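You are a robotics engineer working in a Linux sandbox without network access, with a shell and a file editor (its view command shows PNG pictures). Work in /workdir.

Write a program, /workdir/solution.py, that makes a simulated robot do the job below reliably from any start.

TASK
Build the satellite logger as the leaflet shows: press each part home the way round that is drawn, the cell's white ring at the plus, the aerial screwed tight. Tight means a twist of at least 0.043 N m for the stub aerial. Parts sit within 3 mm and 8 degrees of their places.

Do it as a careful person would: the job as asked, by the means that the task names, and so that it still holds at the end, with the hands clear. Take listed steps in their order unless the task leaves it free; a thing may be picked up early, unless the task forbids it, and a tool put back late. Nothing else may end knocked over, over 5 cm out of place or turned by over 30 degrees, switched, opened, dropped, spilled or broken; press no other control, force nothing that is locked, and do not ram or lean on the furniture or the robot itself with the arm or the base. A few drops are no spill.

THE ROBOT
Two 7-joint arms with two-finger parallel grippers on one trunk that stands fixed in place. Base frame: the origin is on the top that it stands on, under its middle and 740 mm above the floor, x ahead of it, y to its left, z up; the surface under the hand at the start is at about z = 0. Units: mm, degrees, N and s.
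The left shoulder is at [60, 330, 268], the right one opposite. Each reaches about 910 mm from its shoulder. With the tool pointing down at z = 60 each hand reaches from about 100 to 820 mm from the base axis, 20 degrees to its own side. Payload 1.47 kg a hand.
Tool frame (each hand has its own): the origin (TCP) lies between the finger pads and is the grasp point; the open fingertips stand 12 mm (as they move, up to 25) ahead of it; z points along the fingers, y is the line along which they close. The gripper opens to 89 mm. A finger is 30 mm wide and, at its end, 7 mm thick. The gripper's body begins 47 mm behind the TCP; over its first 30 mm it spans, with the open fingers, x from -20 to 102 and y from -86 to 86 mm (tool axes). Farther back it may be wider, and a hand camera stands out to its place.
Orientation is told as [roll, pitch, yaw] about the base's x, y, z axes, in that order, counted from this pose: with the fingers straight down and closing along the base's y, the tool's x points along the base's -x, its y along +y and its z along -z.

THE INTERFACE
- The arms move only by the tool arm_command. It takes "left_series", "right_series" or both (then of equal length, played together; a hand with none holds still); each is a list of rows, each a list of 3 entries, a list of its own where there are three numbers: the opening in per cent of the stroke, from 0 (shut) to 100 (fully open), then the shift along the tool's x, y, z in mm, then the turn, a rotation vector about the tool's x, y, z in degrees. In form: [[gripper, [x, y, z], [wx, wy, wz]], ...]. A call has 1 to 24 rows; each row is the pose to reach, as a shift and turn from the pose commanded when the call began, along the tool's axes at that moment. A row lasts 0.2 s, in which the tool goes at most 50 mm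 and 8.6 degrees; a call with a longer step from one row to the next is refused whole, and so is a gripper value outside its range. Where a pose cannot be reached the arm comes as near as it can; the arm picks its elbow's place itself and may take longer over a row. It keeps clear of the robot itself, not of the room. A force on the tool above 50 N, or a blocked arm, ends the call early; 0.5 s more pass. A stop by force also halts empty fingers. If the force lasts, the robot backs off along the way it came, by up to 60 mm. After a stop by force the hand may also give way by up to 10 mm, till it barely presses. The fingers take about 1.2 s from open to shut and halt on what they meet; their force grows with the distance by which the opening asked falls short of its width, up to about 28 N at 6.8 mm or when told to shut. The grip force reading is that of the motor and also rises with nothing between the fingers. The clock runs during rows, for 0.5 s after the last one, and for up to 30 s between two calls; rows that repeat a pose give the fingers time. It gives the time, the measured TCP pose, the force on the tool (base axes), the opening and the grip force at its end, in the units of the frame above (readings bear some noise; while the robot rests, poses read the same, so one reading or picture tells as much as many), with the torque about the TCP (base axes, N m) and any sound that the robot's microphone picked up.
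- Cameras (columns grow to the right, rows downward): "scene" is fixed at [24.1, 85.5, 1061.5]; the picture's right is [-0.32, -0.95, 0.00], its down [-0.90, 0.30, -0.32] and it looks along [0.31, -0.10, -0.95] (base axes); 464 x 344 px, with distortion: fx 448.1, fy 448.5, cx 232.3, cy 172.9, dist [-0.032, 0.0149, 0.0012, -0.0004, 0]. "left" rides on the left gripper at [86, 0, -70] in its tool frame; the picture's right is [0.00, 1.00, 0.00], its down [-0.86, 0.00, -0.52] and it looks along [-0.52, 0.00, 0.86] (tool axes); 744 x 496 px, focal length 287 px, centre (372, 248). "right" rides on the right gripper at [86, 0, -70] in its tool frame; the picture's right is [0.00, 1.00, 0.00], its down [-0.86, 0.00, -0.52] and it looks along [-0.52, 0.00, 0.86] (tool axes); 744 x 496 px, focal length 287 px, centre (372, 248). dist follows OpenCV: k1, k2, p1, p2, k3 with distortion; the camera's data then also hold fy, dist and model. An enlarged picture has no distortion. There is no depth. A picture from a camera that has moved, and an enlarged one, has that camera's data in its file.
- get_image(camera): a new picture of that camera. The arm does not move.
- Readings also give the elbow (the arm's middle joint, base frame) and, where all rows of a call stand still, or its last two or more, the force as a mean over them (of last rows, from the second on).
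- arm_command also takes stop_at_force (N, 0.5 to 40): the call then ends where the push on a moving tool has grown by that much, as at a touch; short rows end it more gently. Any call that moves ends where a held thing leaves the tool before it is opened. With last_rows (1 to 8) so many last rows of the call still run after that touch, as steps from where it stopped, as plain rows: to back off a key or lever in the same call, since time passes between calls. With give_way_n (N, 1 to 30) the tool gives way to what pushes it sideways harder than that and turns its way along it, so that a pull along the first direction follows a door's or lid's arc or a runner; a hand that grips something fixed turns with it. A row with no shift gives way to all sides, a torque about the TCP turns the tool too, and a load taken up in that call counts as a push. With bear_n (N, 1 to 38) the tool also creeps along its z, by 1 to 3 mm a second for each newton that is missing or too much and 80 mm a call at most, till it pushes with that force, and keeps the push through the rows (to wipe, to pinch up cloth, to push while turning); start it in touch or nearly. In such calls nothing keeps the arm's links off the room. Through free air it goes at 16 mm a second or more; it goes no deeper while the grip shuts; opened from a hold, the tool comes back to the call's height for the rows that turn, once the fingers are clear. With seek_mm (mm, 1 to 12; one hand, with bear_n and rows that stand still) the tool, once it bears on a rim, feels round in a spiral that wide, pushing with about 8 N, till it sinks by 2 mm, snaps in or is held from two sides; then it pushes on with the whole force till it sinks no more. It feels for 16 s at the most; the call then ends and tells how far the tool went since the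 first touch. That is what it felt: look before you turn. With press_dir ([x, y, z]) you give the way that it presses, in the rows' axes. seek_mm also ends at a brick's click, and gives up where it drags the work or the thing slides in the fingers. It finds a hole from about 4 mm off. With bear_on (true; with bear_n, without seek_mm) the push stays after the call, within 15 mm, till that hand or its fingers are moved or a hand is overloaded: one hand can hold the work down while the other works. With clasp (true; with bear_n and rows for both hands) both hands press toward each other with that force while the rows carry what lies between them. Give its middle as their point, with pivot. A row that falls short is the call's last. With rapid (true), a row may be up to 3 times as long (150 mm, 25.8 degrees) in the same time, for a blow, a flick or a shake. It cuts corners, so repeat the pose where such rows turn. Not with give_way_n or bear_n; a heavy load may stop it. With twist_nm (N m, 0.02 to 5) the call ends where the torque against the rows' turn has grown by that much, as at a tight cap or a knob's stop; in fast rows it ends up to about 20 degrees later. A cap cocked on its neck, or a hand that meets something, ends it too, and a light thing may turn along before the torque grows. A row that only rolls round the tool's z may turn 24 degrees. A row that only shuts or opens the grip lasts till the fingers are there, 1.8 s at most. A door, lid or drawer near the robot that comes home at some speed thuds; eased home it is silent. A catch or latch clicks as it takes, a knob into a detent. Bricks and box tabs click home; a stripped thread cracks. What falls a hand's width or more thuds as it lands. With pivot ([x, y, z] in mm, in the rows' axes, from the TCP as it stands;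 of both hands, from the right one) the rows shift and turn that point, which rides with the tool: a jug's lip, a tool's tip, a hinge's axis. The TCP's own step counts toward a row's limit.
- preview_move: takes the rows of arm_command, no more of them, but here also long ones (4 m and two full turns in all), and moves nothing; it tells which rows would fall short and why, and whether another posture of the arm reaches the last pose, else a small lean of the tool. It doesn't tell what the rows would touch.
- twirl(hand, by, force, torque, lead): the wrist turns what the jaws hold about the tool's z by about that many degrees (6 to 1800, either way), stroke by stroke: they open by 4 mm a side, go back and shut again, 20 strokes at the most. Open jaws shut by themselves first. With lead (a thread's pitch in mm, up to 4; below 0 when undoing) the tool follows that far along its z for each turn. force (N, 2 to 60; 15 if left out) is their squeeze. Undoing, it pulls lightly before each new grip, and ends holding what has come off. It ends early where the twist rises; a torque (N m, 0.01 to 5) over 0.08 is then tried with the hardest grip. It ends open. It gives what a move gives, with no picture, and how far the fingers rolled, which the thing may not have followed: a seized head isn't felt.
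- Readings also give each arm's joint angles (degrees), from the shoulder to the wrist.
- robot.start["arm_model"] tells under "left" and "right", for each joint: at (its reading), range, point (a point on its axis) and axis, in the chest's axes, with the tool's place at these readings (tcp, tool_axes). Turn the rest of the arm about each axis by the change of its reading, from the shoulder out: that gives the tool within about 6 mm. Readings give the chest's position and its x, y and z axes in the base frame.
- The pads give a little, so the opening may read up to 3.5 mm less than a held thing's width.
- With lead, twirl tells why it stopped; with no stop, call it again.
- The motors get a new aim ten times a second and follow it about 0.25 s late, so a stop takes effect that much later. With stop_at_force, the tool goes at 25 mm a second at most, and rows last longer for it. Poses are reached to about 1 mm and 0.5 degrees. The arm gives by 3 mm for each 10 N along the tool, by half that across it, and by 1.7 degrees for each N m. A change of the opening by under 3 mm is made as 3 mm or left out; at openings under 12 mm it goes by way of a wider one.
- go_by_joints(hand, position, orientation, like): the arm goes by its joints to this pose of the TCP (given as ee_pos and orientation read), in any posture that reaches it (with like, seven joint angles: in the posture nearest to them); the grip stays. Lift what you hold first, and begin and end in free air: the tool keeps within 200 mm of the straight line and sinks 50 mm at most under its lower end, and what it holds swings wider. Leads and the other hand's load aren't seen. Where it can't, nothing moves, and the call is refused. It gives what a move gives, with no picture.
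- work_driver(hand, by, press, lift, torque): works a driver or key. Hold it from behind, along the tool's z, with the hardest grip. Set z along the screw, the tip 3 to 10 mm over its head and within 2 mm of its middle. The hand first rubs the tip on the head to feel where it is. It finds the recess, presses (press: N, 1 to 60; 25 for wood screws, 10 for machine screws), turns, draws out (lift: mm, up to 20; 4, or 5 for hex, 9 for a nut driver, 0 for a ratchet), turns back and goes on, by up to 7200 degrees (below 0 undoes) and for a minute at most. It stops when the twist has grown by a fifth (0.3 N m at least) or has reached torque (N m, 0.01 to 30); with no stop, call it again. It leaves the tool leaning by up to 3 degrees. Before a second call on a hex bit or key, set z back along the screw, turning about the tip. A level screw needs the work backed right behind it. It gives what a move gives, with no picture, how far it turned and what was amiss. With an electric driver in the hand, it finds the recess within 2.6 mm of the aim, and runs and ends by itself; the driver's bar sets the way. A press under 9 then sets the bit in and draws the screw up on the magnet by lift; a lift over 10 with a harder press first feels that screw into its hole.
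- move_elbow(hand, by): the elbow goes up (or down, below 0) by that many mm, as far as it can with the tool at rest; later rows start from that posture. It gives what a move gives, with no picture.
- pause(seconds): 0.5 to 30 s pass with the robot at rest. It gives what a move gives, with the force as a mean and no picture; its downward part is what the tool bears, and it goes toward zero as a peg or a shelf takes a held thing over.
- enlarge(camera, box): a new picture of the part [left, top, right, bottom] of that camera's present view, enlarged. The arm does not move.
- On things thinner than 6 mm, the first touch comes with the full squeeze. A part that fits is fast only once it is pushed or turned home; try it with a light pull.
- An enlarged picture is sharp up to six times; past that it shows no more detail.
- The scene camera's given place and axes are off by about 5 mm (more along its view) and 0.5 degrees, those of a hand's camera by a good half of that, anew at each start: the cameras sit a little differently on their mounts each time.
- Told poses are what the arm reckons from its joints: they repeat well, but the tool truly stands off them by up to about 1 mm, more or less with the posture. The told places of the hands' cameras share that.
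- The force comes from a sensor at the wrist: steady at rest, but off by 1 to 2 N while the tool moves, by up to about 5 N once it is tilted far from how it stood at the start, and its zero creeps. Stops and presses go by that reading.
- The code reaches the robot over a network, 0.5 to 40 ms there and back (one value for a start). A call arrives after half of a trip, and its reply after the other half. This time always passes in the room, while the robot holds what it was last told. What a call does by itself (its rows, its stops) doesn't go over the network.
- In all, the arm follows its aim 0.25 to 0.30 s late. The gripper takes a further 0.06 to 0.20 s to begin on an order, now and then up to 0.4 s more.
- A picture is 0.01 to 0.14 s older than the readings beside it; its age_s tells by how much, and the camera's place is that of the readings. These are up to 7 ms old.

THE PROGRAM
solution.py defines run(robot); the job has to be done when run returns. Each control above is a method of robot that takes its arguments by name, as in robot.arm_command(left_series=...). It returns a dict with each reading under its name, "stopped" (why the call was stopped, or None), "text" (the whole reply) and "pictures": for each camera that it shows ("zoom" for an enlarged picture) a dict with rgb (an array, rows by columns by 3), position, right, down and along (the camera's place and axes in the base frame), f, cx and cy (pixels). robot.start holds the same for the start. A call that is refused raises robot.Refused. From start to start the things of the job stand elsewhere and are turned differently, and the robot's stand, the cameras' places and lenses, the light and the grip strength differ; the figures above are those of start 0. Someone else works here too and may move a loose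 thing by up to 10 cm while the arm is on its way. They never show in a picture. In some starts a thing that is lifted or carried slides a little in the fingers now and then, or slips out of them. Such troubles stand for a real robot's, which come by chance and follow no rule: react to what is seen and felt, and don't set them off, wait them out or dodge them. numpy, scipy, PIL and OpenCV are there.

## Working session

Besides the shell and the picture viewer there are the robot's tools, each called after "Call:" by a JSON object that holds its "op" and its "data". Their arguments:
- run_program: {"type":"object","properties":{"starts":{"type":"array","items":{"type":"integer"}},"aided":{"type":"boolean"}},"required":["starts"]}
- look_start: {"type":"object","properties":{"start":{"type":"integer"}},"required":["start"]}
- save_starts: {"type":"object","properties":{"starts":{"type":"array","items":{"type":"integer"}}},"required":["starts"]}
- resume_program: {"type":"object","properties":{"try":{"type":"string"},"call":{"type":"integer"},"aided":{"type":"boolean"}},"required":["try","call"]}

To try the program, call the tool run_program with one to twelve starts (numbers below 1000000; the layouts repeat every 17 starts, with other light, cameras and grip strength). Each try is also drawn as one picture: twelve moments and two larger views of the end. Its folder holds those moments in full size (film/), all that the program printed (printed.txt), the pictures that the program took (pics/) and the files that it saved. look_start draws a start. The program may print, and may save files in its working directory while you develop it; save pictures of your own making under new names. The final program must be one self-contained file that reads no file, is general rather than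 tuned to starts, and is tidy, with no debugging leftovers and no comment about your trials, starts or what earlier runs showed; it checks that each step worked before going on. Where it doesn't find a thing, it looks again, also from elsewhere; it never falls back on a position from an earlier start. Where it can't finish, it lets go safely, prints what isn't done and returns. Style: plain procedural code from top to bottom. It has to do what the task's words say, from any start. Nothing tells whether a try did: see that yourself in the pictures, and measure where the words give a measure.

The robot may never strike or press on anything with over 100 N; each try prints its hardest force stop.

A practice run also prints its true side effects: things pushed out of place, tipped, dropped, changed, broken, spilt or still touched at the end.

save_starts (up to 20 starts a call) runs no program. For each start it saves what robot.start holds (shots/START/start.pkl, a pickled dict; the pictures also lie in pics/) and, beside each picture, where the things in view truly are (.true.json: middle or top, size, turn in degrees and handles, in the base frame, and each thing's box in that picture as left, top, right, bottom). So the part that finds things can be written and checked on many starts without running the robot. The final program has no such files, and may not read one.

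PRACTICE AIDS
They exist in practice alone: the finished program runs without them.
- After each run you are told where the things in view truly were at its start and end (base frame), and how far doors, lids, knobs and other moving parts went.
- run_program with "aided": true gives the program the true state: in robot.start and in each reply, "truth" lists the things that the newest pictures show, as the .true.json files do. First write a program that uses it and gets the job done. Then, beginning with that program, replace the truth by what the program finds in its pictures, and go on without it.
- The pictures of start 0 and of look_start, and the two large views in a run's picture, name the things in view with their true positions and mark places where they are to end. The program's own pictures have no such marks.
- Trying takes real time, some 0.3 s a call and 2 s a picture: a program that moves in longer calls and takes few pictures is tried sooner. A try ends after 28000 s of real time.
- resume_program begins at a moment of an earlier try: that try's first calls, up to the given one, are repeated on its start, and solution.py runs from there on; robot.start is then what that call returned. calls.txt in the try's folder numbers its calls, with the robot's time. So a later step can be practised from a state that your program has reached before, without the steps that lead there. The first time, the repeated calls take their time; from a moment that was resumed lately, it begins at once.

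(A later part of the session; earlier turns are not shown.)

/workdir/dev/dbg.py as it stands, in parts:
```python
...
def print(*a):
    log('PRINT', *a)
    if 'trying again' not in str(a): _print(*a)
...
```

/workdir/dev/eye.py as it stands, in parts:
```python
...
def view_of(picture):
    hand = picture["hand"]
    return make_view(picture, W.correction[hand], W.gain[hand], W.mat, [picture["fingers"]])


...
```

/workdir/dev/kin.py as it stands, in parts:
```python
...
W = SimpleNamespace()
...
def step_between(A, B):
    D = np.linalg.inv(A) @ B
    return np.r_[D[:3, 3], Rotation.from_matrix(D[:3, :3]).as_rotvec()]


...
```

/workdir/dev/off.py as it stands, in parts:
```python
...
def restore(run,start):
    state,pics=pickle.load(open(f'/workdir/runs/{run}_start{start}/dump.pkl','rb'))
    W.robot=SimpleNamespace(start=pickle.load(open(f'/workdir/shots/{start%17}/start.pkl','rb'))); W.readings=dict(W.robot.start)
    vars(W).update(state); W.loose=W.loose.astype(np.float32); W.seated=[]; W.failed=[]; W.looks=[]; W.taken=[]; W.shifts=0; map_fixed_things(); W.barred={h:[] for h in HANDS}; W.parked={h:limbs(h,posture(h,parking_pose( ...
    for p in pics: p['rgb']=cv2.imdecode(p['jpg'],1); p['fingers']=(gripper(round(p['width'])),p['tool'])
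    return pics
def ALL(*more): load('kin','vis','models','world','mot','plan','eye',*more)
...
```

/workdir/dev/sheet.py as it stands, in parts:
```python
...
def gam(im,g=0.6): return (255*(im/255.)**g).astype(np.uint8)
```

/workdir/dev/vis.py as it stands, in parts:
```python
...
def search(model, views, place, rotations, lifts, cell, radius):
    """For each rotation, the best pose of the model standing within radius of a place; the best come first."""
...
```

```bash
cd /workdir; for s in 68 69 70 71 72 73; do echo "== $s DONE $(grep -c DONE runs/039_start$s/log.txt) enters $(grep -c '] enter' runs/039_start$s/log.txt) inspects $(grep -c '] inspect' runs/039_start$s/log.txt)"; grep -E "PRINT|stopped in|twists|survey|REFUSED" runs/039_start$s/log.txt | cut -c1-170; done
```

```text
== 68 DONE 13 enters 15 inspects 23
[39 63] survey [337.05 -67.11  -0.  ] [308.1  -67.92  31.51] [509.07 -47.25   0.01]
[614 923] PRINT charger: the fingers did not close on it; trying again
[823 1218] PRINT knob: it is not in the hand as it should be; trying again
[827 1230]    ! arm_command stopped in row 20 (left hand): the force on the tool changed by as much as was asked; the commanded pose now l 
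[930 1425] twists [0.   0.   0.07 0.05 0.01 0.08 0.13]
== 69 DONE 13 enters 14 inspects 24
[40 64] survey [336.74  32.49  -0.  ] [309.04  32.59  31.5 ] [522.66  92.72   0.  ]
[59 117]    REFUSED go_by_joints it found no way there; nothing moved {'position': array([449.,  20., 170.]), 'like': array([ 29.,  14.,   0., 114.,  41.,  60.,  65.])} [
[59 117]    REFUSED go_by_joints it found no way there; nothing moved {'position': array([503., -67., 110.]), 'like': array([ 32.,   8.,   0., 138.,  24.,   9.,  32.])} [
[184 292] PRINT terminal: the arm found no clear way; trying again
[214 328] survey [336.39  32.8   -0.  ] [308.05  31.83  31.5 ] [521.24 133.08   0.01]
[324 513] PRINT receiver: it no longer lies where it was; trying again
[511 802]    ! arm_command stopped in row 1 (left hand): the held thing left the tool; the commanded pose is now the measured one 
[511 802] PRINT display: the hand did not get to its place; trying again
[671 1030] PRINT charger: it no longer lies where it was; trying again
[853 1275] PRINT aerial: the fingers met something; trying again
[901 1416] twists [0.   0.   0.06 0.05 0.06 0.11]
== 70 DONE 13 enters 14 inspects 32
[44 72] survey [337.55  31.76  -0.  ] [347.93  23.78  31.52] [523.55  31.63   0.01]
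[67 136]    REFUSED go_by_joints it found no way there; nothing moved {'position': array([322., 161., 220.]), 'like': array([ 13.,  -8.,   0., 130.,  26.,  89.,  35.])} [
[795 1188] PRINT encoder: it does not sit home; trying again
[826 1228] survey [338.03  31.4   -0.  ] [348.16  23.76  31.5 ] [523.03  30.85   0.01]
[884 1347] survey [338.01  32.13  -0.  ] [348.16  23.76  31.5 ] [489.93 -67.99   0.03]
[1111 1763] twists [0.   0.   0.07 0.07 0.17]
== 71 DONE 13 enters 22 inspects 26
[40 64] survey [337.4  -67.56  -0.  ] [324.88 -60.16  31.5 ] [ 509.6  -147.13   -0.  ]
[100 180] PRINT terminal: the arm found no clear way; trying again
[130 218] survey [337.13 -67.92  -0.  ] [324.88 -60.16  31.5 ] [ 508.38 -147.38   -0.  ]
[608 836] PRINT controller: it would not go into its seat; trying again
[613 846]    ! arm_command stopped in row 18 (left hand): the force on the tool changed by as much as was asked; the commanded pose now l 
[876 1208]    ! arm_command stopped in row 1 (right hand): the force on the tool passed its limit at 50 N (the readings are from after the 
[1113 1629] twists [0.   0.   0.07 0.19]
== 72 DONE 13 enters 20 inspects 23
[40 62] survey [338.5  -67.36  -0.  ] [358.19 -23.31  31.52] [522.47 -87.61   0.  ]
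[52 112] PRINT terminal: it no longer lies where it was; trying again
[83 149] survey [338.13 -66.55  -0.  ] [358.19 -23.31  31.52] [492.17 -26.69   0.01]
[447 679] PRINT controller: the hand did not get to its place; trying again
[1029 1533] twists [0.   0.   0.12 0.14]
== 73 DONE 13 enters 25 inspects 23
[40 63] survey [338.22 -67.92  -0.  ] [308.65 -69.26  31.49] [515.28 -28.16   0.01]
[565 731] PRINT controller: it would not go into its seat; trying again
[570 742]    ! arm_command stopped in row 18 (left hand): the force on the tool changed by as much as was asked; the commanded pose now l 
[760 1025]    ! arm_command stopped in row 3 (right hand): the force on the tool changed by as much as was asked; the commanded pose now l 
[760 1025] PRINT memory: the hand did not get to its place; trying again
[765 1034]    ! arm_command stopped in row 15 (right hand): the force on the tool changed by as much as was asked; the commanded pose now  
[1113 1545] twists [ 0.    0.   -0.    0.19]
```

View /workdir/runs/039_start72/film.png

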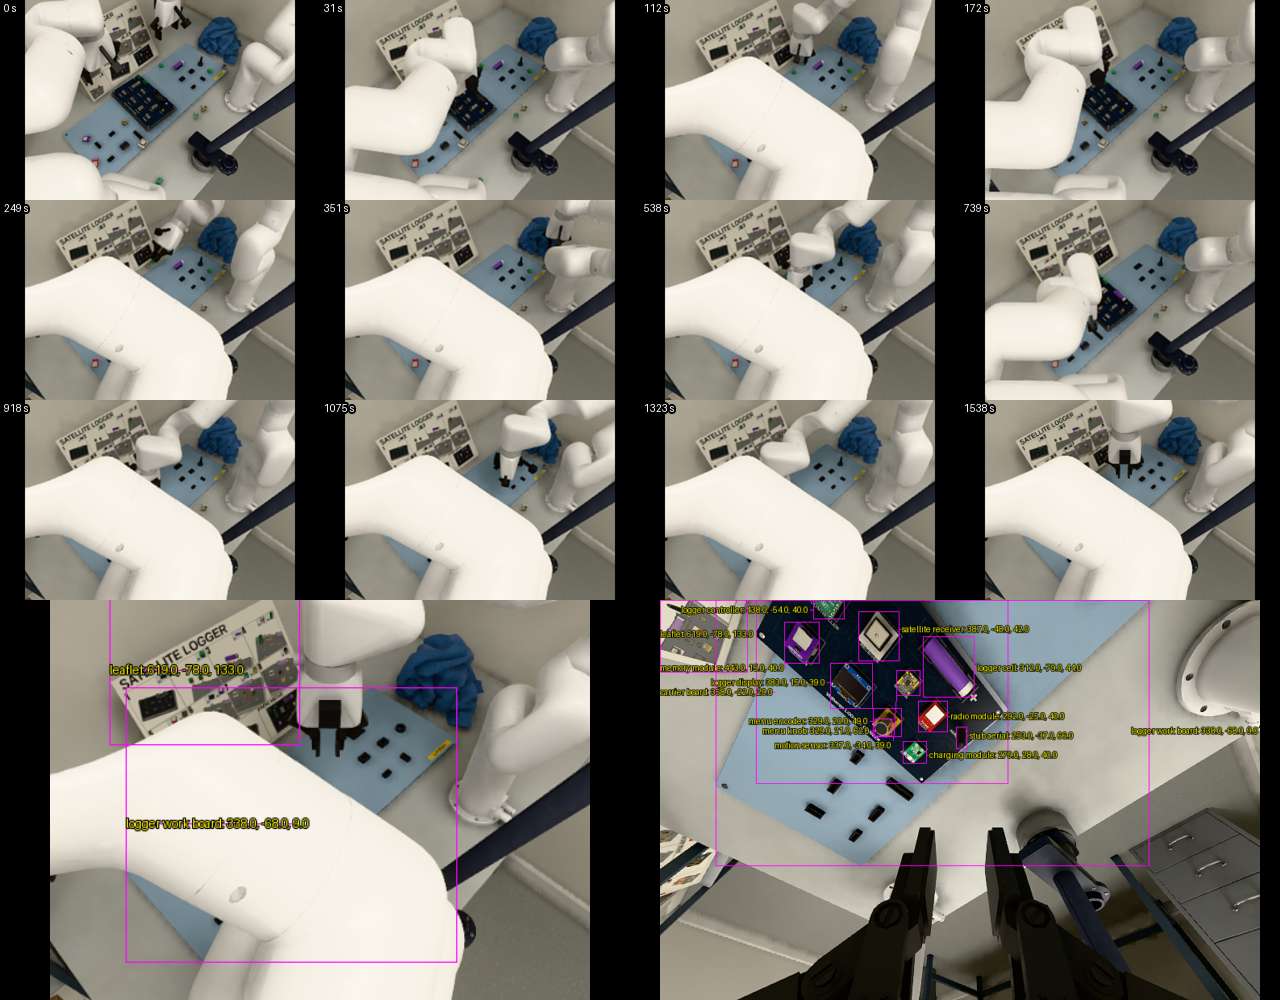

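```bash
cd /workdir && seg(){ awk -v a=$2 -v b=$3 '{n=substr($1,2)+0} n>=a&&n<=b' runs/$1/log.txt | grep -vE "$4" | cut -c1-${5:-150}; }; echo == 71; seg 039_start71 470 720 "press|eased|carrier"; echo == 73; seg 039_start73 425 680 "press|eased|carrier"
```

```text
== 71
[470 699] gap [-0.4  0.   1.3 -0.4 -1.5  0.2] 0.62
[470 699] DONE receiver
[478 718] inspect controller [342.5  211.99  14.25] [343.3  211.47  14.68] share 0.64 0.82 tilt 0.86
[478 718] plan controller left seat 1.66 lean 0.86 to tilt 0.0 [ 315.25 -145.34   42.1 ]
[482 731] pre [ 0.5  0.1  0.1 -0.3  0.2  0.3] 0.69
[488 736] at [ 0.3 -0.5  0.  -0.1 -0.2  0.2] p [339.3 215.   38.3] f [ 0.1 -0.6  1. ] tq [0.2, 0.03, 0.01] w 26.1
[489 738] shut p [339.3 215.   38.3] f [ 0.5 -1.6  1. ] tq [0.21, 0.04, 0.02] w 20.7 21.0
[494 745] held [-1.7 -0.3 -0.   0.6 -0.1  1.3] mid [-1.72 -0.44  0.  ] 0.59 plain 0.59
[505 755] enter controller (0, 0) early -0.04 left 6.2 False
[507 756] held [ 0.2  0.2  0.   0.7 -0.1  0.2] mid [ 0.14 -0.09  0.  ] 0.65 plain 0.65
[516 764] enter controller (0, 0) early -0.31 left 6.24 False
[518 764] held [0.5 0.1 0.  0.4 0.1 0. ] mid [ 0.51 -0.04 -0.  ] 0.65 plain 0.64
[530 774] enter controller (1.3, 0) early 0.19 left 6.75 False
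[532 775] held [-0.4  0.1 -0.   0.3 -0.2 -0.1] mid [-0.53 -0.06  0.  ] 0.69 plain 0.69
[543 785] enter controller (-1.3, 0) early 0.95 left 7.57 False
[545 786] held [-0.5  0.  -0.   0.  -0.6 -0. ] mid [-0.76  0.    0.01] 0.62 plain 0.62
[561 799] enter controller (0, 1.3) early -0.61 left 5.28 False
[563 800] held [ 0.1 -0.   0.   0.1  0.3  0. ] mid [ 0.18 -0.05 -0.01] 0.64 plain 0.64
[574 809] enter controller (0, -1.3) early -0.67 left 5.78 False
[576 810] held [ 0.5 -0.1  0.  -0.2  0.4  0. ] mid [ 0.71 -0.07 -0.01] 0.61 plain 0.61
[585 818] enter controller (2.6, 0) early 0.53 left 6.78 False
[587 818] held [-0.2  0.3 -0.   0.  -0.3  0. ] mid [-0.33  0.29  0.  ] 0.66 plain 0.66
[596 827] enter controller (-2.6, 0) early 0.67 left 7.29 False
[598 828] held [-0.1 -0.  -0.   0.1 -0.1 -0.2] mid [-0.12 -0.11  0.  ] 0.67 plain 0.67
[607 836] enter controller (0, 0) early -0.98 left 5.42 False
[608 836] PRINT controller: it would not go into its seat; trying again
[608 836] trouble p [ 318.1 -145.4   79.7] f [ 0.5 -1.   0.6] tq [0.15, 0.1, 0.02] w 20.7
[613 846]    ! arm_command stopped in row 18 (left hand): the force on the tool changed by as much as was asked; the commanded pose now l 
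[623 856] inspect controller [ 375.1 -230.9   38.5] [ 371.92 -230.64   13.98] share 0.67 0.82 tilt 0.29
[623 856] plan controller right seat 1.24 lean 0.29 to tilt 0.0 [ 315.37 -144.93   42.1 ]
[628 870] pre [ 0.1  2.   0.2  0.8 -0.1  0.1] 0.67
[634 876] at [ 0.  -0.2  0.   0.   0.1  0.1] p [ 369.9 -230.9   37.7] f [-0.3  0.   0.1] tq [0.0, -0.04, 0.0] w 30.0
[635 877] shut p [ 368.9 -231.    37.7] f [-0.1  0.2  0.3] tq [-0.01, -0.01, 0.0] w 20.7 21.0
[640 883] held [-0.3  0.4 -0.  -0.1 -0.  -0.2] mid [-0.33  0.5  -0.  ] 0.61 plain 0.61
[654 895]    ! arm_command None heard: snap
[655 896] enter controller (0, 0) early 0.31 left -0.37 True
[658 898] gap [-0.2 -0.2  0.8 -0.2 -0.1 -0.3] 0.74
[658 898] DONE controller
[668 919] inspect radio [205.59 234.55  14.96] [206.2  234.78  16.02] share 0.86 0.75 tilt 0.62
[668 919] plan radio left shift 5.45 lean 15.0 to tilt 0.62 [297.85 142.59  16.42]
[673 934] pre [ 0.1  0.4 -0.  -0.6 -0.1  0. ] 0.94
[676 937] at [-0.6  0.1  0.2  0.4  0.1  0.2] p [208.1 234.5  38.6] f [ 0.3 -0.8  0.7] tq [0.12, 0.02, -0.01] w 30.9
[677 939] shut p [208.1 234.6  38.6] f [ 0.4 -0.8  0.8] tq [0.12, 0.04, -0.02] w 21.9 22.0
[686 952] down [ 0.1 -0.1 -0.1  0.  -0.1 -0.1] p [299.9 141.2  38.8] f [ 0.5 -1.   2.9] tq [0.14, 0.1, -0.01] w 21.9
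[696 961] inspect radio [298.91 141.97  16.19] [299.39 142.63  16.22] share 0.83 0.91 tilt 0.31
[696 961] plan radio left seat 0.38 lean 0.31 to tilt 0.0 [306.52   3.4   42.1 ]
[701 974] pre [ 0.2  0.3  0.1  0.  -0.2  0.1] 0.91
[707 980] at [-0.4 -0.4  0.5 -0.1 -0.3  0.1] p [297.8 142.7  36.7] f [ 0.2 -0.9  0.3] tq [0.14, 0.04, 0.01] w 40.8
[708 981] shut p [297.8 142.6  36.8] f [ 0.9 -0.9  0.7] tq [0.13, 0.14, 0.01] w 32.1 32.0
[714 990] held [ 0.6 -0.5  0.  -0.  -2.4 -0.2] mid [-0.19 -0.44  0.01] 0.73 plain 0.66
== 73
[428 610] inspect controller [205.06 103.39  14.61] [205.1  103.55  14.63] share 0.68 0.76 tilt 0.52
[428 610] plan controller left seat 1.25 lean 0.52 to tilt 0.0 [334.85  13.52  42.1 ]
[433 624] pre [ 0.2 -0.6  0.  -0.1 -0.1 -0.1] 0.74
[437 628] at [ 0.2  0.1 -0.5  0.4 -0.3 -0.1] p [202.5 105.3  38.7] f [ 0.9 -0.3  0.1] tq [0.06, 0.14, 0.02] w 30.7
[438 629] shut p [202.5 105.3  38.7] f [ 0.9 -0.3  0.1] tq [0.05, 0.13, 0.01] w 20.8 21.0
[443 635] held [-0.   0.2 -0.   0.8 -0.1  1.8] mid [-0.09 -0.03  0.  ] 0.64 plain 0.58
[454 646] enter controller (0, 0) early -0.44 left 5.88 False
[456 647] held [ 0.4 -0.6  0.   0.7  0.3  0.2] mid [ 0.48 -0.86 -0.01] 0.62 plain 0.62
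[467 656] enter controller (0, 0) early 0.38 left 7.1 False
[469 656] held [-0.6  0.4 -0.  -0.1 -0.4 -0.1] mid [-0.74  0.4   0.01] 0.63 plain 0.63
[480 666] enter controller (1.3, 0) early 0.16 left 6.74 False
[482 667] held [-0.1 -0.2 -0.   0.1 -0.3  0.3] mid [-0.25 -0.22  0.  ] 0.69 plain 0.68
[489 673] enter controller (-1.3, 0) early -0.21 left 6.38 False
[491 674] held [ 0.6 -0.   0.   0.1  0.2 -0.1] mid [ 0.72 -0.07 -0.  ] 0.6 plain 0.6
[502 683] enter controller (0, 1.3) early 0.16 left 6.65 False
[504 684] held [-0.3 -0.1 -0.  -0.5 -0.5 -0.7] mid [-0.5   0.08  0.01] 0.65 plain 0.64
[515 693] enter controller (0, -1.3) early -0.89 left 5.56 False
[517 694] held [0.5 0.1 0.  0.2 0.6 0.6] mid [ 0.76  0.01 -0.01] 0.6 plain 0.6
[533 707] enter controller (2.6, 0) early 0.6 left 6.11 False
[535 708] held [ 0.1 -0.2 -0.  -0.2 -0.   0.1] mid [ 0.07 -0.16 -0.  ] 0.59 plain 0.59
[546 717] enter controller (-2.6, 0) early 0.8 left 7.51 False
[548 717] held [-0.8  0.2 -0.   0.1 -0.6  0.2] mid [-1.09  0.14  0.01] 0.6 plain 0.6
[564 731] enter controller (0, 0) early 0.82 left 5.62 False
[565 731] PRINT controller: it would not go into its seat; trying again
[565 731] trouble p [332.   15.5  79. ] f [ 0.6  0.  -0.2] tq [0.04, 0.1, 0.01] w 20.8
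[570 742]    ! arm_command stopped in row 18 (left hand): the force on the tool changed by as much as was asked; the commanded pose now l 
[580 753] inspect controller [386.1 109.4  38.2] [389.06 108.33  14.52] share 0.73 0.85 tilt 0.18
[580 753] plan controller left seat 0.99 lean 0.18 to tilt 0.0 [334.72  13.6   42.1 ]
[584 764] pre [-0.3 -0.2 -0.2 -0.1  0.1 -0.2] 0.72
[589 769] at [ 0.2 -0.3 -0.5  0.2 -0.1 -0.1] p [389.5 109.   38.3] f [ 0.8 -0.2  0.3] tq [0.07, 0.13, 0.01] w 30.1
[590 770] shut p [389.5 109.   38.2] f [ 0.9 -0.1  0.4] tq [0.07, 0.13, 0.01] w 20.8 21.0
[595 777] held [ 0.  -0.1  0.  -0.4 -0.  -0.3] mid [-0.    0.11  0.  ] 0.65 plain 0.65
[609 790]    ! arm_command None heard: snap
[610 791] enter controller (0, 0) early -0.82 left -0.3 True
[613 793] gap [-0.   0.   0.1  0.2  0.4  0.2] 0.82
[613 793] DONE controller
[621 811] inspect radio [293.17 250.81  16.07] [293.45 251.11  16.7 ] share 0.81 0.9 tilt 0.45
[621 811] plan radio left seat 0.83 lean 0.45 to tilt 0.0 [ 317.25 -134.6    42.1 ]
[626 824] pre [ 0.  -0.1 -0.1  0.  -0.8 -0.1] 0.87
[628 827] at [-0.1 -0.5 -0.3  0.3 -0.1 -0. ] p [293.2 253.   37.7] f [0.9 0.2 0. ] tq [0.02, 0.14, 0.02] w 40.9
[629 828] shut p [293.2 253.   37.8] f [0.8 0.  0.3] tq [0.07, 0.14, 0.02] w 31.9 32.0
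[635 837] held [-1.2  0.9  0.   0.3 -0.1  0. ] mid [-1.28  0.79  0.01] 0.81 plain 0.81
[648 849]    ! arm_command None heard: snap
[649 850] enter radio (0, 0) early 0.52 left 0.25 True
[652 852] gap [-0.3 -0.1  0.4  0.5  0.2 -0.2] 0.94
[652 852] DONE radio
[660 868] inspect sensor [333.91 106.14  19.22] [334.07 105.99  19.07] share 0.79 0.81 tilt 0.22
[660 868] plan sensor left seat 0.35 lean 0.22 to tilt 0.0 [323.37 -89.48  42.1 ]
[665 881] pre [-0.4  0.  -0.  -0.   0.1 -0. ] 0.78
[669 885] at [ 0.1  0.1  0.6 -0.2 -0.3  0.5] p [334.  106.3  41. ] f [ 0.8 -0.1  0.3] tq [0.06, 0.12, 0.02] w 30.7
[670 887] shut p [333.8 106.3  41. ] f [-0.5 -0.1  0.4] tq [0.01, 0.19, 0.0] w 22.0 22.0
[675 894] held [ 0.1 -0.9  0.   0.   0.   0.2] mid [ 0.07 -0.89  0.  ] 0.68 plain 0.68
```

```bash
cd /workdir && cat dev/sheet.py | head -40; cat > tmp/j1.py <<'EOF'
exec(open('dev/off.py').read()); ALL('find')
def log(*a): pass
ims=[]
for run,s,c in (('039',73,443),('039',73,595),('039',71,494)):
    pics=restore(run,s)
    p=[p for p in pics if p['call']==c][0]; v=view_of(p)
    print(p['hand'],[ (t['name'],t.get('middle'),{k:t[k] for k in t if 'turn' in k or 'axes' in k}) for t in p['truth'] if 'controller' in t['name'] or 'carrier' in t['name']])
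    print(np.degrees(np.arctan2(p['tool'][1,0],p['tool'][0,0])), p['tool'][:3,3], np.degrees(np.arctan2(W.carrier[1,0],W.carrier[0,0])), step_between(np.eye(4),W.correction[p['hand']])*[1,1,1,57.3,57.3,57.3])
    ims.append(gam(v.rgb,0.7))
cv2.imwrite('tmp/o.png',np.vstack(ims)[...,::-1])
EOF
python3 tmp/j1.py
```

```text
import cv2,numpy as np
def sheet(ims,path,cols=4,size=None,labels=None,rgb=True):
    out=[]
    for i,im in enumerate(ims):
        im=np.ascontiguousarray(im)
        if im.ndim==2: im=np.dstack([im]*3)
        if rgb: im=np.ascontiguousarray(im[...,::-1])
        if size: im=cv2.resize(im,size,interpolation=cv2.INTER_AREA)
        if labels: cv2.putText(im,str(labels[i]),(3,14),0,0.45,(0,255,255),1)
        out.append(im)
    while len(out)%cols: out.append(np.zeros_like(out[0]))
    cv2.imwrite(path,np.vstack([np.hstack(out[i:i+cols]) for i in range(0,len(out),cols)]))
def proj(c,P):
    d=np.asarray(P,float)-c['position']; z=d@c['along']
    return np.stack([c['cx']+c['f']*(d@c['right'])/z, c['cy']+c['f']*(d@c['down'])/z],-1)
def rect(c,O,U,V,ur,vr,s,grid=10,lab=1,off=0.0):
    """picture resampled on plane O+u*U+v*V; u to the right, v down"""
    u=np.arange(ur[0],ur[1],1/s); v=np.arange(vr[0],vr[1],1/s)
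    P=np.asarray(O,float)+u[None,:,None]*np.asarray(U,float)+v[:,None,None]*np.asarray(V,float)
    q=(proj(c,P)-off).astype(np.float32)
    im=cv2.remap(c['rgb'],q[...,0],q[...,1],cv2.INTER_LINEAR).copy()
    if grid:
        o=im.copy()
        for a in np.arange(np.ceil(ur[0]/grid)*grid,ur[1],grid):
            x=int(round((a-ur[0])*s)); cv2.line(o,(x,0),(x,im.shape[0]),(255,255,0) if a else (255,0,0),1)
        for a in np.arange(np.ceil(vr[0]/grid)*grid,vr[1],grid):
            y=int(round((a-vr[0])*s)); cv2.line(o,(0,y),(im.shape[1],y),(255,255,0) if a else (255,0,0),1)
        im=cv2.addWeighted(im,0.7,o,0.3,0)
        for a in np.arange(np.ceil(ur[0]/grid/lab)*grid*lab,ur[1],grid*lab):
            cv2.putText(im,'%g'%a,(int((a-ur[0])*s)+1,im.shape[0]-3),0,0.35,(255,255,255),1)
        for a in np.arange(np.ceil(vr[0]/grid/lab)*grid*lab,vr[1],grid*lab):
            cv2.putText(im,'%g'%a,(1,int((a-vr[0])*s)-1),0,0.35,(255,255,255),1)
    return im
def gam(im,g=0.6): return (255*(im/255.)**g).astype(np.uint8)
left [('carrier board', None, {}), ('logger controller', None, {})]
0.10000000000000081 [333.1  14.4  82.6] -90.2782702218133 [-1.91 -0.28  2.98 -0.14 -0.02  0.01]
left [('carrier board', None, {}), ('logger controller', None, {})]
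0.3000000000000138 [336.   12.3  82.8] -90.2782702218133 [-1.91 -0.28  2.98 -0.14 -0.02  0.01]
left [('carrier board', None, {}), ('logger controller', None, {})]
-169.70000000000002 [ 319.5 -144.    82.3] 100.18019688088341 [ 0.27  0.06 -1.02 -0.09 -0.12 -0.07]
```

View /workdir/tmp/o.png

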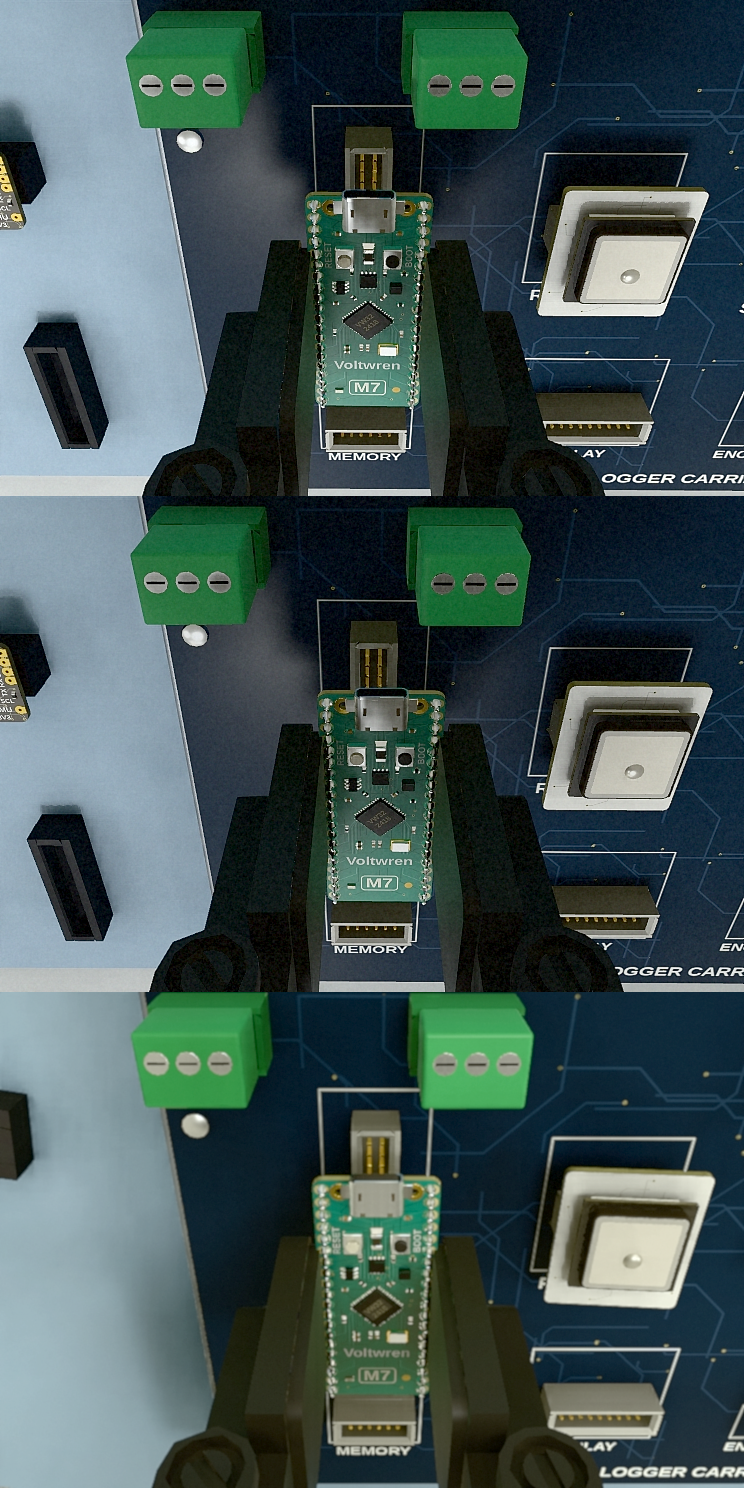

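```bash
cd /workdir && cat > tmp/j2.py <<'EOF'
exec(open('dev/off.py').read()); ALL('find')
pics=restore('039',73)
for c in (443,456,469,595):
    p=[p for p in pics if p['call']==c][0]
    print([t for t in p['truth'] if 'controller' in t['name'] or 'carrier' in t['name']], np.degrees(np.arctan2(p['tool'][1,0],p['tool'][0,0])))
EOF
python3 tmp/j2.py | cut -c1-700
```

```text
[{'name': 'carrier board', 'centre': [308.0, -68.0, 29.0], 'size': [264.0, 170.0, 43.0], 'yaw': -90.0, 'tilt': 0, 'foot_top_z': [8.0, 51.0]}, {'name': 'logger controller', 'centre': [334.0, 14.0, 58.0], 'size': [21.0, 53.0, 12.0], 'yaw': -90.0, 'tilt': 1, 'foot_top_z': [52.0, 65.0]}] 0.10000000000000081
[{'name': 'carrier board', 'centre': [308.0, -68.0, 29.0], 'size': [264.0, 170.0, 43.0], 'yaw': -90.0, 'tilt': 0, 'foot_top_z': [8.0, 51.0]}, {'name': 'logger controller', 'centre': [334.0, 15.0, 57.0], 'size': [21.0, 53.0, 12.0], 'yaw': -88.0, 'tilt': 2, 'foot_top_z': [50.0, 63.0]}] 1.9000000000000161
[{'name': 'carrier board', 'centre': [308.0, -68.0, 29.0], 'size': [264.0, 170.0, 43.0], 'yaw': -90.0, 'tilt': 0, 'foot_top_z': [8.0, 51.0]}, {'name': 'logger controller', 'centre': [333.0, 13.0, 58.0], 'size': [21.0, 53.0, 12.0], 'yaw': -88.0, 'tilt': 3, 'foot_top_z': [51.0, 65.0]}] 1.900000000000016
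[{'name': 'carrier board', 'centre': [308.0, -68.0, 29.0], 'size': [264.0, 170.0, 43.0], 'yaw': -90.0, 'tilt': 0, 'foot_top_z': [8.0, 51.0]}, {'name': 'logger controller', 'centre': [334.0, 13.0, 59.0], 'size': [21.0, 53.0, 12.0], 'yaw': -90.0, 'tilt': 1, 'foot_top_z': [52.0, 65.0]}] 0.3000000000000138
```

```bash
cd /workdir && cat > tmp/j3.py <<'EOF'
import re,glob,numpy as np,sys
from collections import defaultdict
np.set_printoptions(suppress=True,precision=2,linewidth=170)
res=defaultdict(list)
for d in sorted(sum([glob.glob(f'runs/{r}_start*') for r in sys.argv[1:]],[])):
    fresh=False
    for l in open(d+'/log.txt'):
        m=re.search(r'\] plan (\w+) (\w+) (\w+)',l)
        if m: name,kind=m[1],m[3]; fresh=True
        m=re.search(r'\] held \[(.*?)\] mid \[(.*?)\] (\S+)',l)
        if m and fresh and kind=='seat':
            fresh=False; res[name].append(np.r_[np.array(m[2].split(),float),np.array(m[1].split(),float)[3:],float(m[3])])
for k,v in res.items():
    v=np.array(v); print(f'{k:11}',len(v),'mean',v.mean(0),'std',v.std(0),'minshare',v[:,-1].min())
EOF
python3 tmp/j3.py 034 038 039; seg(){ awk -v a=$2 -v b=$3 '{n=substr($1,2)+0} n>=a&&n<=b' runs/$1/log.txt | grep -vE "$4" | cut -c1-${5:-150}; }; echo == 68; seg 039_start68 600 625 "press|eased|carrier";  seg 039_start68 800 862 "press|eased|carrier"; echo == 70; seg 039_start70 755 940 "eased|carrier"
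```

```text
terminal    22 mean [-0.17 -0.14  0.14 -0.08 -0.2   0.08  0.65] std [0.67 0.45 0.62 0.69 0.37 0.29 0.05] minshare 0.59
cell        11 mean [ 0.54 -0.03  0.    0.   -0.31  0.09  0.72] std [0.81 0.47 0.   0.15 0.38 0.18 0.07] minshare 0.66
receiver    11 mean [-0.35 -0.26  0.27  0.16  1.95  0.25  0.53] std [1.2  0.44 0.86 0.67 1.61 0.65 0.05] minshare 0.45
controller  13 mean [-0.44 -0.13  0.    0.49 -0.15  0.21  0.61] std [0.62 0.51 0.01 0.69 0.33 0.69 0.03] minshare 0.57
radio       11 mean [-0.25 -0.22  0.01 -0.05 -0.43 -0.05  0.82] std [0.81 0.55 0.   0.23 0.77 0.25 0.03] minshare 0.73
sensor      11 mean [-0.07 -0.29  0.    0.01 -0.49  0.03  0.71] std [0.39 0.48 0.   0.29 0.34 0.2  0.02] minshare 0.67
display     11 mean [-0.37  0.06  0.    0.08 -0.49  0.17  0.68] std [1.21 0.65 0.01 0.41 1.02 0.4  0.05] minshare 0.58
memory      11 mean [-0.18 -0.25  0.    0.05 -0.15  0.01  0.78] std [0.64 0.55 0.01 0.73 0.33 0.32 0.03] minshare 0.73
charger     11 mean [ 0.29 -0.25  0.    0.23 -0.41 -0.29  0.7 ] std [0.73 0.36 0.01 0.43 0.65 0.42 0.03] minshare 0.65
encoder     12 mean [ 0.01 -0.05 -0.    0.01 -0.53  0.1   0.71] std [1.07 0.5  1.22 0.29 0.64 0.32 0.05] minshare 0.6
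knob        12 mean [-0.29  0.05  0.    0.08 -0.07 -0.01  0.74] std [0.66 0.54 0.   0.43 0.88 0.1  0.22] minshare 0.04
aerial      11 mean [-0.13  0.18  0.27  0.02  0.    0.    0.38] std [0.99 0.44 0.86 0.07 0.   0.   0.08] minshare 0.25
== 68
[605 904] inspect charger [ 372.51 -356.41   15.75] [ 371.68 -356.52   15.26] share 0.7 0.61 tilt 0.28
[605 904] plan charger right seat 1.82 lean 0.28 to tilt 0.0 [ 262.79 -149.63   42.1 ]
[610 917] pre [-0.3  0.1  0.2 -0.2 -0.1 -0.1] 0.83
[612 919] at [-0.  -0.2  0.1 -0.4 -0.2 -0.1] p [ 371.8 -355.5   41.3] f [-0.5 -0.3  0.5] tq [0.04, -0.07, 0.0] w 28.9
[613 921] shut p [ 373.4 -356.1   47.9] f [-4.8 -1.4 15.2] tq [-0.09, 0.08, -0.03] w 6.5 19.7
[614 923] PRINT charger: the fingers did not close on it; trying again
[614 923] trouble p [ 373.6 -356.2   47.7] f [-0.4 -0.1  0.3] tq [0.02, -0.05, -0.01] w 28.9
[624 932] inspect charger [ 371.68 -356.52   15.26] [ 367.91 -359.87   14.71] share 0.76 0.49 tilt 39.91
[624 932] plan charger right turn 6.11 lean 9.91 to tilt 0.0 [ 422.32 -236.41   16.3 ]
[807 1190] inspect knob [ 277.   -327.     15.99] [ 277.43 -326.94   15.93] share 0.75 0.38 tilt 0.7
[807 1190] plan knob left seat 2.31 lean 0.7 to tilt 0.0 [267.4  -99.75  53.7 ]
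[814 1207] pre [ 0.2 -0.7  0.1  0.2  0.   0.1] 0.81
[817 1210] at [ 0.1  0.1 -0.2 -0.1  0.2 -0.3] p [ 283.8 -327.3   36.5] f [-0.5 -0.3 -0.3] tq [0.03, -0.07, -0.04] w 24.4
[818 1212] shut p [ 283.7 -327.3   36.4] f [-0.5 -0.1 -0.3] tq [0.0, -0.07, -0.04] w 15.6 15.5
[823 1218] held [-0.6 -0.  -0.  -0.   0.   0. ] mid [-0.58 -0.01 -0.  ] 0.04 plain 0.04
[823 1218] PRINT knob: it is not in the hand as it should be; trying again
[823 1218] trouble p [270.2 -94.1 102.1] f [-0.6 -0.4 -0.2] tq [0.03, -0.08, -0.04] w 12.7
[827 1230]    ! arm_command stopped in row 20 (left hand): the force on the tool changed by as much as was asked; the commanded pose now l 
[837 1239] inspect knob [438.4 -94.2  32.2] [ 435.59 -100.1    14.97] share 0.65 0.37 tilt 0.72
[837 1239] plan knob right seat 1.04 lean 0.72 to tilt 0.0 [267.4  -99.75  53.7 ]
[844 1255] pre [ 1.2 -1.2  0.2 -0.4 -0.4 -0.2] 0.77
[850 1261] at [ 0.5 -0.5 -0.7 -0.2  0.2 -0.1] p [435.7 -98.4  36.9] f [-1.3  0.2  0.2] tq [-0.02, -0.19, 0.0] w 23.9
[851 1262] shut p [435.8 -98.5  36.8] f [-1.2  0.2  0.2] tq [-0.02, -0.18, 0.0] w 16.1 15.5
[857 1270] held [ 0.5 -0.6  0.  -0.2 -0.6  0.1] mid [ 0.32 -0.49 -0.  ] 0.8 plain 0.77
== 70
[757 1152] at [ 0.3 -0.1  0.1 -0.3 -0.2 -0.2] p [ 446.9 -120.7   38.5] f [ 0.5 -0.4 -0.1] tq [0.06, 0.07, 0.02] w 39.0
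[758 1153] shut p [ 447.  -120.8   38.1] f [ 0.9 -0.2  0.2] tq [0.04, 0.08, 0.06] w 30.1 30.0
[763 1160] held [-1.6 -0.6  2.6 -0.1 -2.2  0.4] mid [-2.27 -0.46  3.  ] 0.6 plain 0.43
[765 1163]   press [-0.  -0.1 10.7] [ 0.1 -0.3 -0.2]
[766 1164]   press [-0.1 -0.1  7.1] [-0.1 -0.2 -0.2]
[767 1165]   press [ 0.1 -0.1  3.9] [-0.2 -0.2 -0.3]
[768 1166]   press [0.3 0.3 3.8] [-2.2 -2.   6. ]
[769 1166]   press [0.2 0.4 3.8] [-2.6 -3.4  9.9]
[770 1167]   press [0.1 0.3 3.7] [-2.6 -3.  12.8]
[771 1168]   press [0.1 0.2 3.7] [-2.5 -2.1 15.5]
[772 1169]   press [-0.   0.3  3.7] [-4.  -3.4 19.8]
[773 1169]   press [-0.   0.3  3.5] [-4.1 -2.9 22.5]
[774 1170]   press [-0.1  0.2  3.4] [-4.1 -4.2 26.2]
[775 1171]   press [-0.5 -0.   2.8] [-2.5 -2.1 26.1]
[776 1172]   press [-1.4 -0.1  0.6] [-2.3 -1.8 24.9]
[777 1172]   press [-2.2 -0.2 -1. ] [-2.7 -0.8 25.4]
[778 1173]   press [-2.3 -0.2 -2.2] [-2.9 -1.3 26.2]
[779 1174]   press [-3.  -0.1 -4.2] [-3.2 -1.3 26.4]
[780 1175] enter encoder (0, 0) early -2.79 left -4.59 False
[787 1182]   press [ 0.1 -0.1  6.2] [ 0.1 -0.1 -0.1]
[788 1183]   press [-0.  -0.1  3.1] [-0.1  0.   0. ]
[789 1184]   press [-0.   0.   0.1] [-0.1  0.   0. ]
[790 1184]   press [-0.9 -0.2 -3. ] [-0.1 -0.1  0. ]
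[791 1185]   press [ 0.2  0.2 -6.5] [ 0.2 -0.1 -0.1]
[795 1188] gap [-0.1 -0.1 -1.2 -0.  -0.1  0. ] 0.29
[795 1188] PRINT encoder: it does not sit home; trying again
[795 1188] trouble p [384.6 -12.7  98.8] f [ 0.8 -0.2 -0.3] tq [0.03, 0.12, 0.0] w 45.4
[805 1199] inspect encoder [384.73 -12.54  45.64] [369.88 -13.77  39.15] share 0.3 0.26 tilt 169.02
[826 1228] survey [338.03  31.4   -0.  ] [348.16  23.76  31.5 ] [523.03  30.85   0.01]
[835 1260] inspect encoder [ 213.89 -294.02   19.87] [ 205.69 -298.94   46.38] share 0.14 -0.31 tilt 42.9
[845 1279] inspect encoder [ 121.76 -251.05   12.81] [ 117.47 -249.08    4.59] share 0.17 -0.33 tilt 70.03
[852 1297] inspect encoder [362.64 -13.54  40.57] [363.56 -13.57  42.12] share 0.46 0.69 tilt 116.08
[862 1314] inspect encoder [265.39  54.77  37.82] [265.92  60.89  40.65] share 0.27 -0.18 tilt 101.48
[884 1347] survey [338.01  32.13  -0.  ] [348.16  23.76  31.5 ] [489.93 -67.99   0.03]
[894 1383] inspect encoder [ 207.45 -299.98   14.76] [ 212.18 -317.99   18.39] share 0.13 -0.31 tilt 78.38
[904 1402] inspect encoder [535.5  191.54  21.59] [534.66 209.29  10.55] share 0.14 -0.08 tilt 87.74
[911 1412] inspect encoder [333.33 353.4    9.83] [335.64 352.96  10.45] share 0.15 -0.22 tilt 110.72
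[919 1429] inspect encoder [363.01 -14.1   40.71] [362.09 -12.91  41.14] share 0.69 0.61 tilt 111.75
[919 1429] plan encoder left turn 11.51 lean 41.75 to tilt 44.66 [351.31 152.51  15.73]
[923 1442] pre [ 0.3 -0.1  0.3 -0.1 -0.1 -0.2] 0.67
[927 1446] at [-0.4  0.1 -0.3 -0.   0.3 -0.2] p [348.1 -13.7  64.2] f [ 0.   1.9 -0.7] tq [-0.23, -0.01, -0.16] w 39.0
[928 1448] shut p [347.4 -17.2  64.6] f [ 0.8 -4.4 -0.9] tq [-0.32, -0.06, -0.15] w 30.1 30.0
[934 1458] held [-2.2  1.3  3.   0.5  7.8 -1.1] mid [1.53 1.09 3.45] 0.79 plain 0.27
```

```bash
cd /workdir && cat > tmp/seg.sh <<'EOF'
#!/bin/bash
# tmp/seg.sh RUN_startS from to [exclude] [width]
awk -v a=$2 -v b=$3 '{n=substr($1,2)+0} n>=a&&n<=b' /workdir/runs/$1/log.txt | grep -vE "${4:-press|eased|\] carrier}" | sed -E 's/ +/ /g; s/\[ /[/g; s/; trying again//' | cut -c1-${5:-140}
EOF
chmod +x tmp/seg.sh
echo 69; tmp/seg.sh 039_start69 165 235; tmp/seg.sh 039_start69 497 535;  tmp/seg.sh 039_start69 835 875; echo 71; tmp/seg.sh 039_start71 80 140; echo 72; tmp/seg.sh 039_start72 432 460;  echo 73; tmp/seg.sh 039_start73 740 778
```

```text
69
[169 268] inspect terminal [435.03 -275.97 20.22] [434.72 -274.84 19.18] share 0.78 0.85 tilt 0.21
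[169 268] plan terminal right seat 0.77 lean 0.21 to tilt 0.0 [373.26 97.62 41.3 ]
[174 281] pre [0.2 0.1 0. -0.2 0.1 0.1] 0.86
[180 286] at [-0.8 -0.5 0.3 0.5 0.1 0.2] p [434.5 -275.5 41.7] f [0.9 0.1 0.4] tq [-0.01, 0.13, -0.01] w 26.0
[181 288] shut p [434.4 -275.3 41.7] f [0.8 0. 0.1] tq [0.01, 0.12, 0.0] w 16.8 16.9
[184 292] ! go_by_joints stopped (right hand): the held thing left the tool; the commanded pose is now the measured one 
[184 292] PRINT terminal: the arm found no clear way
[184 292] trouble p [452.5 -106.1 137.1] f [0.4 0.4 -0.1] tq [-0.04, 0.06, -0.01] w 0.0
[193 300] inspect terminal [452.5 -106.1 137.1] [454.57 -125.94 19.43] share 0.31 0.57 tilt 94.69
[214 328] survey [336.39 32.8 -0. ] [308.05 31.83 31.5 ] [521.24 133.08 0.01]
[223 359] inspect terminal [176.37 -80.75 5.3 ] [179.39 -81.76 10.79] share 0.41 -0.14 tilt 156.24
[230 368] inspect terminal [453.17 -127.62 18.8 ] [454.13 -125.77 18.84] share 0.85 0.86 tilt 0.34
[230 368] plan terminal right seat 0.87 lean 0.34 to tilt 0.0 [373.26 97.62 41.3 ]
[498 772] inspect display [251. 277.74 20.14] [251.84 276.72 20.2 ] share 0.76 0.68 tilt 0.35
[498 772] plan display left shift 5.06 lean 15.0 to tilt 0.35 [316.3 208.83 16.38]
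[503 789] pre [-0.1 -0. -0.3 0. 0.4 -0.1] 0.85
[505 792] at [0.8 -0.3 0.1 0.2 0.1 -0.2] p [255.8 277.1 41.6] f [0.1 -0.5 -0.3] tq [0.07, -0.01, -0.01] w 44.0
[506 793] shut p [255.5 277.1 42.3] f [0.2 -0.2 0.3] tq [0.04, -0.01, -0.02] w 35.2 35.3
[511 802] ! arm_command stopped in row 1 (left hand): the held thing left the tool; the commanded pose is now the measured one 
[511 802] PRINT display: the hand did not get to its place
[511 802] trouble p [319.5 206.8 52. ] f [0.4 -0.2 -0.3] tq [0.03, 0.04, -0.01] w 0.0
[521 812] inspect display [319.5 206.8 52. ] [316.05 213.08 16.23] share 0.76 0.66 tilt 7.98
[521 812] plan display right seat 1.17 lean 7.98 to tilt 0.0 [269.64 53.76 42.1 ]
[527 828] pre [-1.4 0.6 -0.2 0.5 -0.2 0.1] 0.72
[533 834] at [-0.7 0.1 0.8 -0. 0.1 0. ] p [315. 214.9 36.5] f [-0.2 0.2 0.1] tq [-0.02, -0.02, 0.0] w 44.8
[534 836] shut p [315. 214.9 36.5] f [0.2 0.3 0.3] tq [0.01, 0.01, 0.0] w 35.2 35.3
[842 1257] inspect aerial [323.03 -283.07 34.07] [323.29 -282.56 33.92] share 0.76 0.65 tilt 0.11
[842 1257] plan aerial right seat 0.74 lean 0.11 to tilt 0.0 [330.58 -71.16 38.5 ]
[847 1270] pre [0.6 -0.2 0.2 0. -0.3 -0.1] 0.77
[853 1275] at [0.7 0.1 -2.1 -0.1 0.1 0.3] p [324.4 -282.9 41.7] f [-2. -1.4 6.4] tq [0.14, 0.13, 0.03] w 20.8
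[853 1275] PRINT aerial: the fingers met something
[853 1275] trouble p [324.4 -282.9 41.7] f [-2. -1.4 6.4] tq [0.14, 0.13, 0.03] w 20.8
[863 1287] inspect aerial [323.29 -282.56 33.92] [322.94 -282.76 33.54] share 0.74 0.64 tilt 0.13
[863 1287] plan aerial right seat 1.41 lean 0.13 to tilt 0.0 [330.58 -71.16 38.5 ]
[868 1300] pre [0.4 -0.7 0.2 -0.1 -0.3 -0.1] 0.73
[874 1306] at [-0.3 0.1 -0.6 0.3 -0.2 -0. ] p [321.4 -278.6 48.9] f [0.7 -0.3 0.2] tq [0.05, 0.09, 0.01] w 21.6
[875 1307] shut p [321.5 -278.7 48.8] f [0.5 -0.7 0.4] tq [0.12, 0.06, 0.01] w 12.4 12.2
71
[84 152] inspect terminal [373.85 -233.95 13.88] [375.82 -237.67 14.2 ] share 0.75 0.93 tilt 90.57
[84 152] plan terminal right turn 7.94 lean 55.57 to tilt 0.0 [379. -230.01 15.5 ]
[89 167] pre [-0.1 0.1 -0.4 -0. -0.1 0.1] 0.88
[95 173] at [0.8 -0.2 0.2 0.1 -0.1 -0.1] p [385.4 -253.8 37.5] f [1.3 0.2 0.5] tq [-0.06, 0.08, 0.16] w 25.5
[96 174] shut p [385.5 -253.8 37.5] f [1.5 0.3 0.7] tq [-0.06, 0.09, 0.17] w 17.1 16.9
[100 180] ! go_by_joints stopped (right hand): the held thing left the tool; the commanded pose is now the measured one 
[100 180] PRINT terminal: the arm found no clear way
[100 180] trouble p [387.8 -252.1 127.9] f [1. 0.3 0.4] tq [-0.06, 0.1, 0.11] w 0.0
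[109 189] inspect terminal [387.8 -252.1 127.9] [425.45 -244.99 23.38] share 0.12 0.6 tilt 109.47
[130 218] survey [337.13 -67.92 -0. ] [324.88 -60.16 31.5 ] [508.38 -147.38 -0. ]
[139 251] inspect terminal [427.21 -245.48 15.46] [428.32 -244.71 14.5 ] share 0.78 0.92 tilt 89.74
[139 251] plan terminal right turn 8.62 lean 24.76 to tilt 0.0 [444. -215.01 15.5 ]
72
[435 653] inspect controller [63.43 187.38 8.2 ] [61.11 192.94 6.5 ] share 0.78 0.49 tilt 0.3
[435 653] plan controller left shift 7.89 lean 45.0 to tilt 0.3 [371.13 138.58 16.34]
[441 675] ! arm_command None left hand out of reach, approached as far as the arm can: row 3 (row 3: the arm would meet the robot's body; sh
[442 675] pre [1.4 -0.1 0. 0.2 -0.1 0.2] 0.82
[443 676] ! arm_command None left hand out of reach, approached as far as the arm can: row 1 (row 1: the arm would meet the robot's body; sh
[444 676] ! arm_command None left hand out of reach, approached as far as the arm can: row 1 (row 1: the arm would meet the robot's body; sh
[445 677] ! arm_command None left hand out of reach, approached as far as the arm can: row 1 (row 1: the arm would meet the robot's body; sh
[446 678] ! arm_command None left hand out of reach, approached as far as the arm can: row 1 (row 1: the arm would meet the robot's body; sh
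[447 679] ! arm_command None left hand out of reach, approached as far as the arm can: row 1 (row 1: the arm would meet the robot's body; sh
[447 679] PRINT controller: the hand did not get to its place
[447 679] trouble p [88.8 191.3 52.6] f [1.9 0.7 2.2] tq [-0.03, -0.02, 0.03] w 61.6
[458 694] inspect controller [61.11 192.94 6.5 ] [61.45 193.69 7.04] share 0.76 0.6 tilt 0.4
[458 694] plan controller left shift 8.49 lean 30.0 to tilt 0.4 [371.2 139.2 16.43]
73
[745 995] inspect memory [120.3 -41.42 8.22] [119.83 -41.5 8.32] share 0.81 0.53 tilt 0.65
[745 995] plan memory right shift 5.67 lean 15.01 to tilt 0.65 [239.15 154.61 16.4 ]
[750 1011] pre [0.1 -0. -0.1 -0.3 0.4 0. ] 0.86
[754 1015] at [0.3 -0.1 -0.1 0.2 0.6 -0. ] p [121.9 -42.9 31. ] f [0. -0.4 -0.5] tq [0.07, 0.02, -0.01] w 32.9
[755 1016] shut p [121.9 -43. 30.9] f [0. -0.2 -0.1] tq [0.05, 0.02, 0.0] w 23.9 24.0
[760 1025] ! arm_command stopped in row 3 (right hand): the force on the tool changed by as much as was asked; the commanded pose now l 
[760 1025] PRINT memory: the hand did not get to its place
[760 1025] trouble p [242. 152.9 46.7] f [0.1 -0.8 0.4] tq [0.07, 0.06, 0.0] w 23.9
[765 1034] ! arm_command stopped in row 15 (right hand): the force on the tool changed by as much as was asked; the commanded pose now 
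[776 1047] inspect memory [241.5 154.2 46.6] [240.13 157.35 17.5 ] share 0.75 0.84 tilt 6.99
[776 1047] plan memory right seat 0.98 lean 6.99 to tilt 0.0 [267.07 13.26 42.1 ]
```

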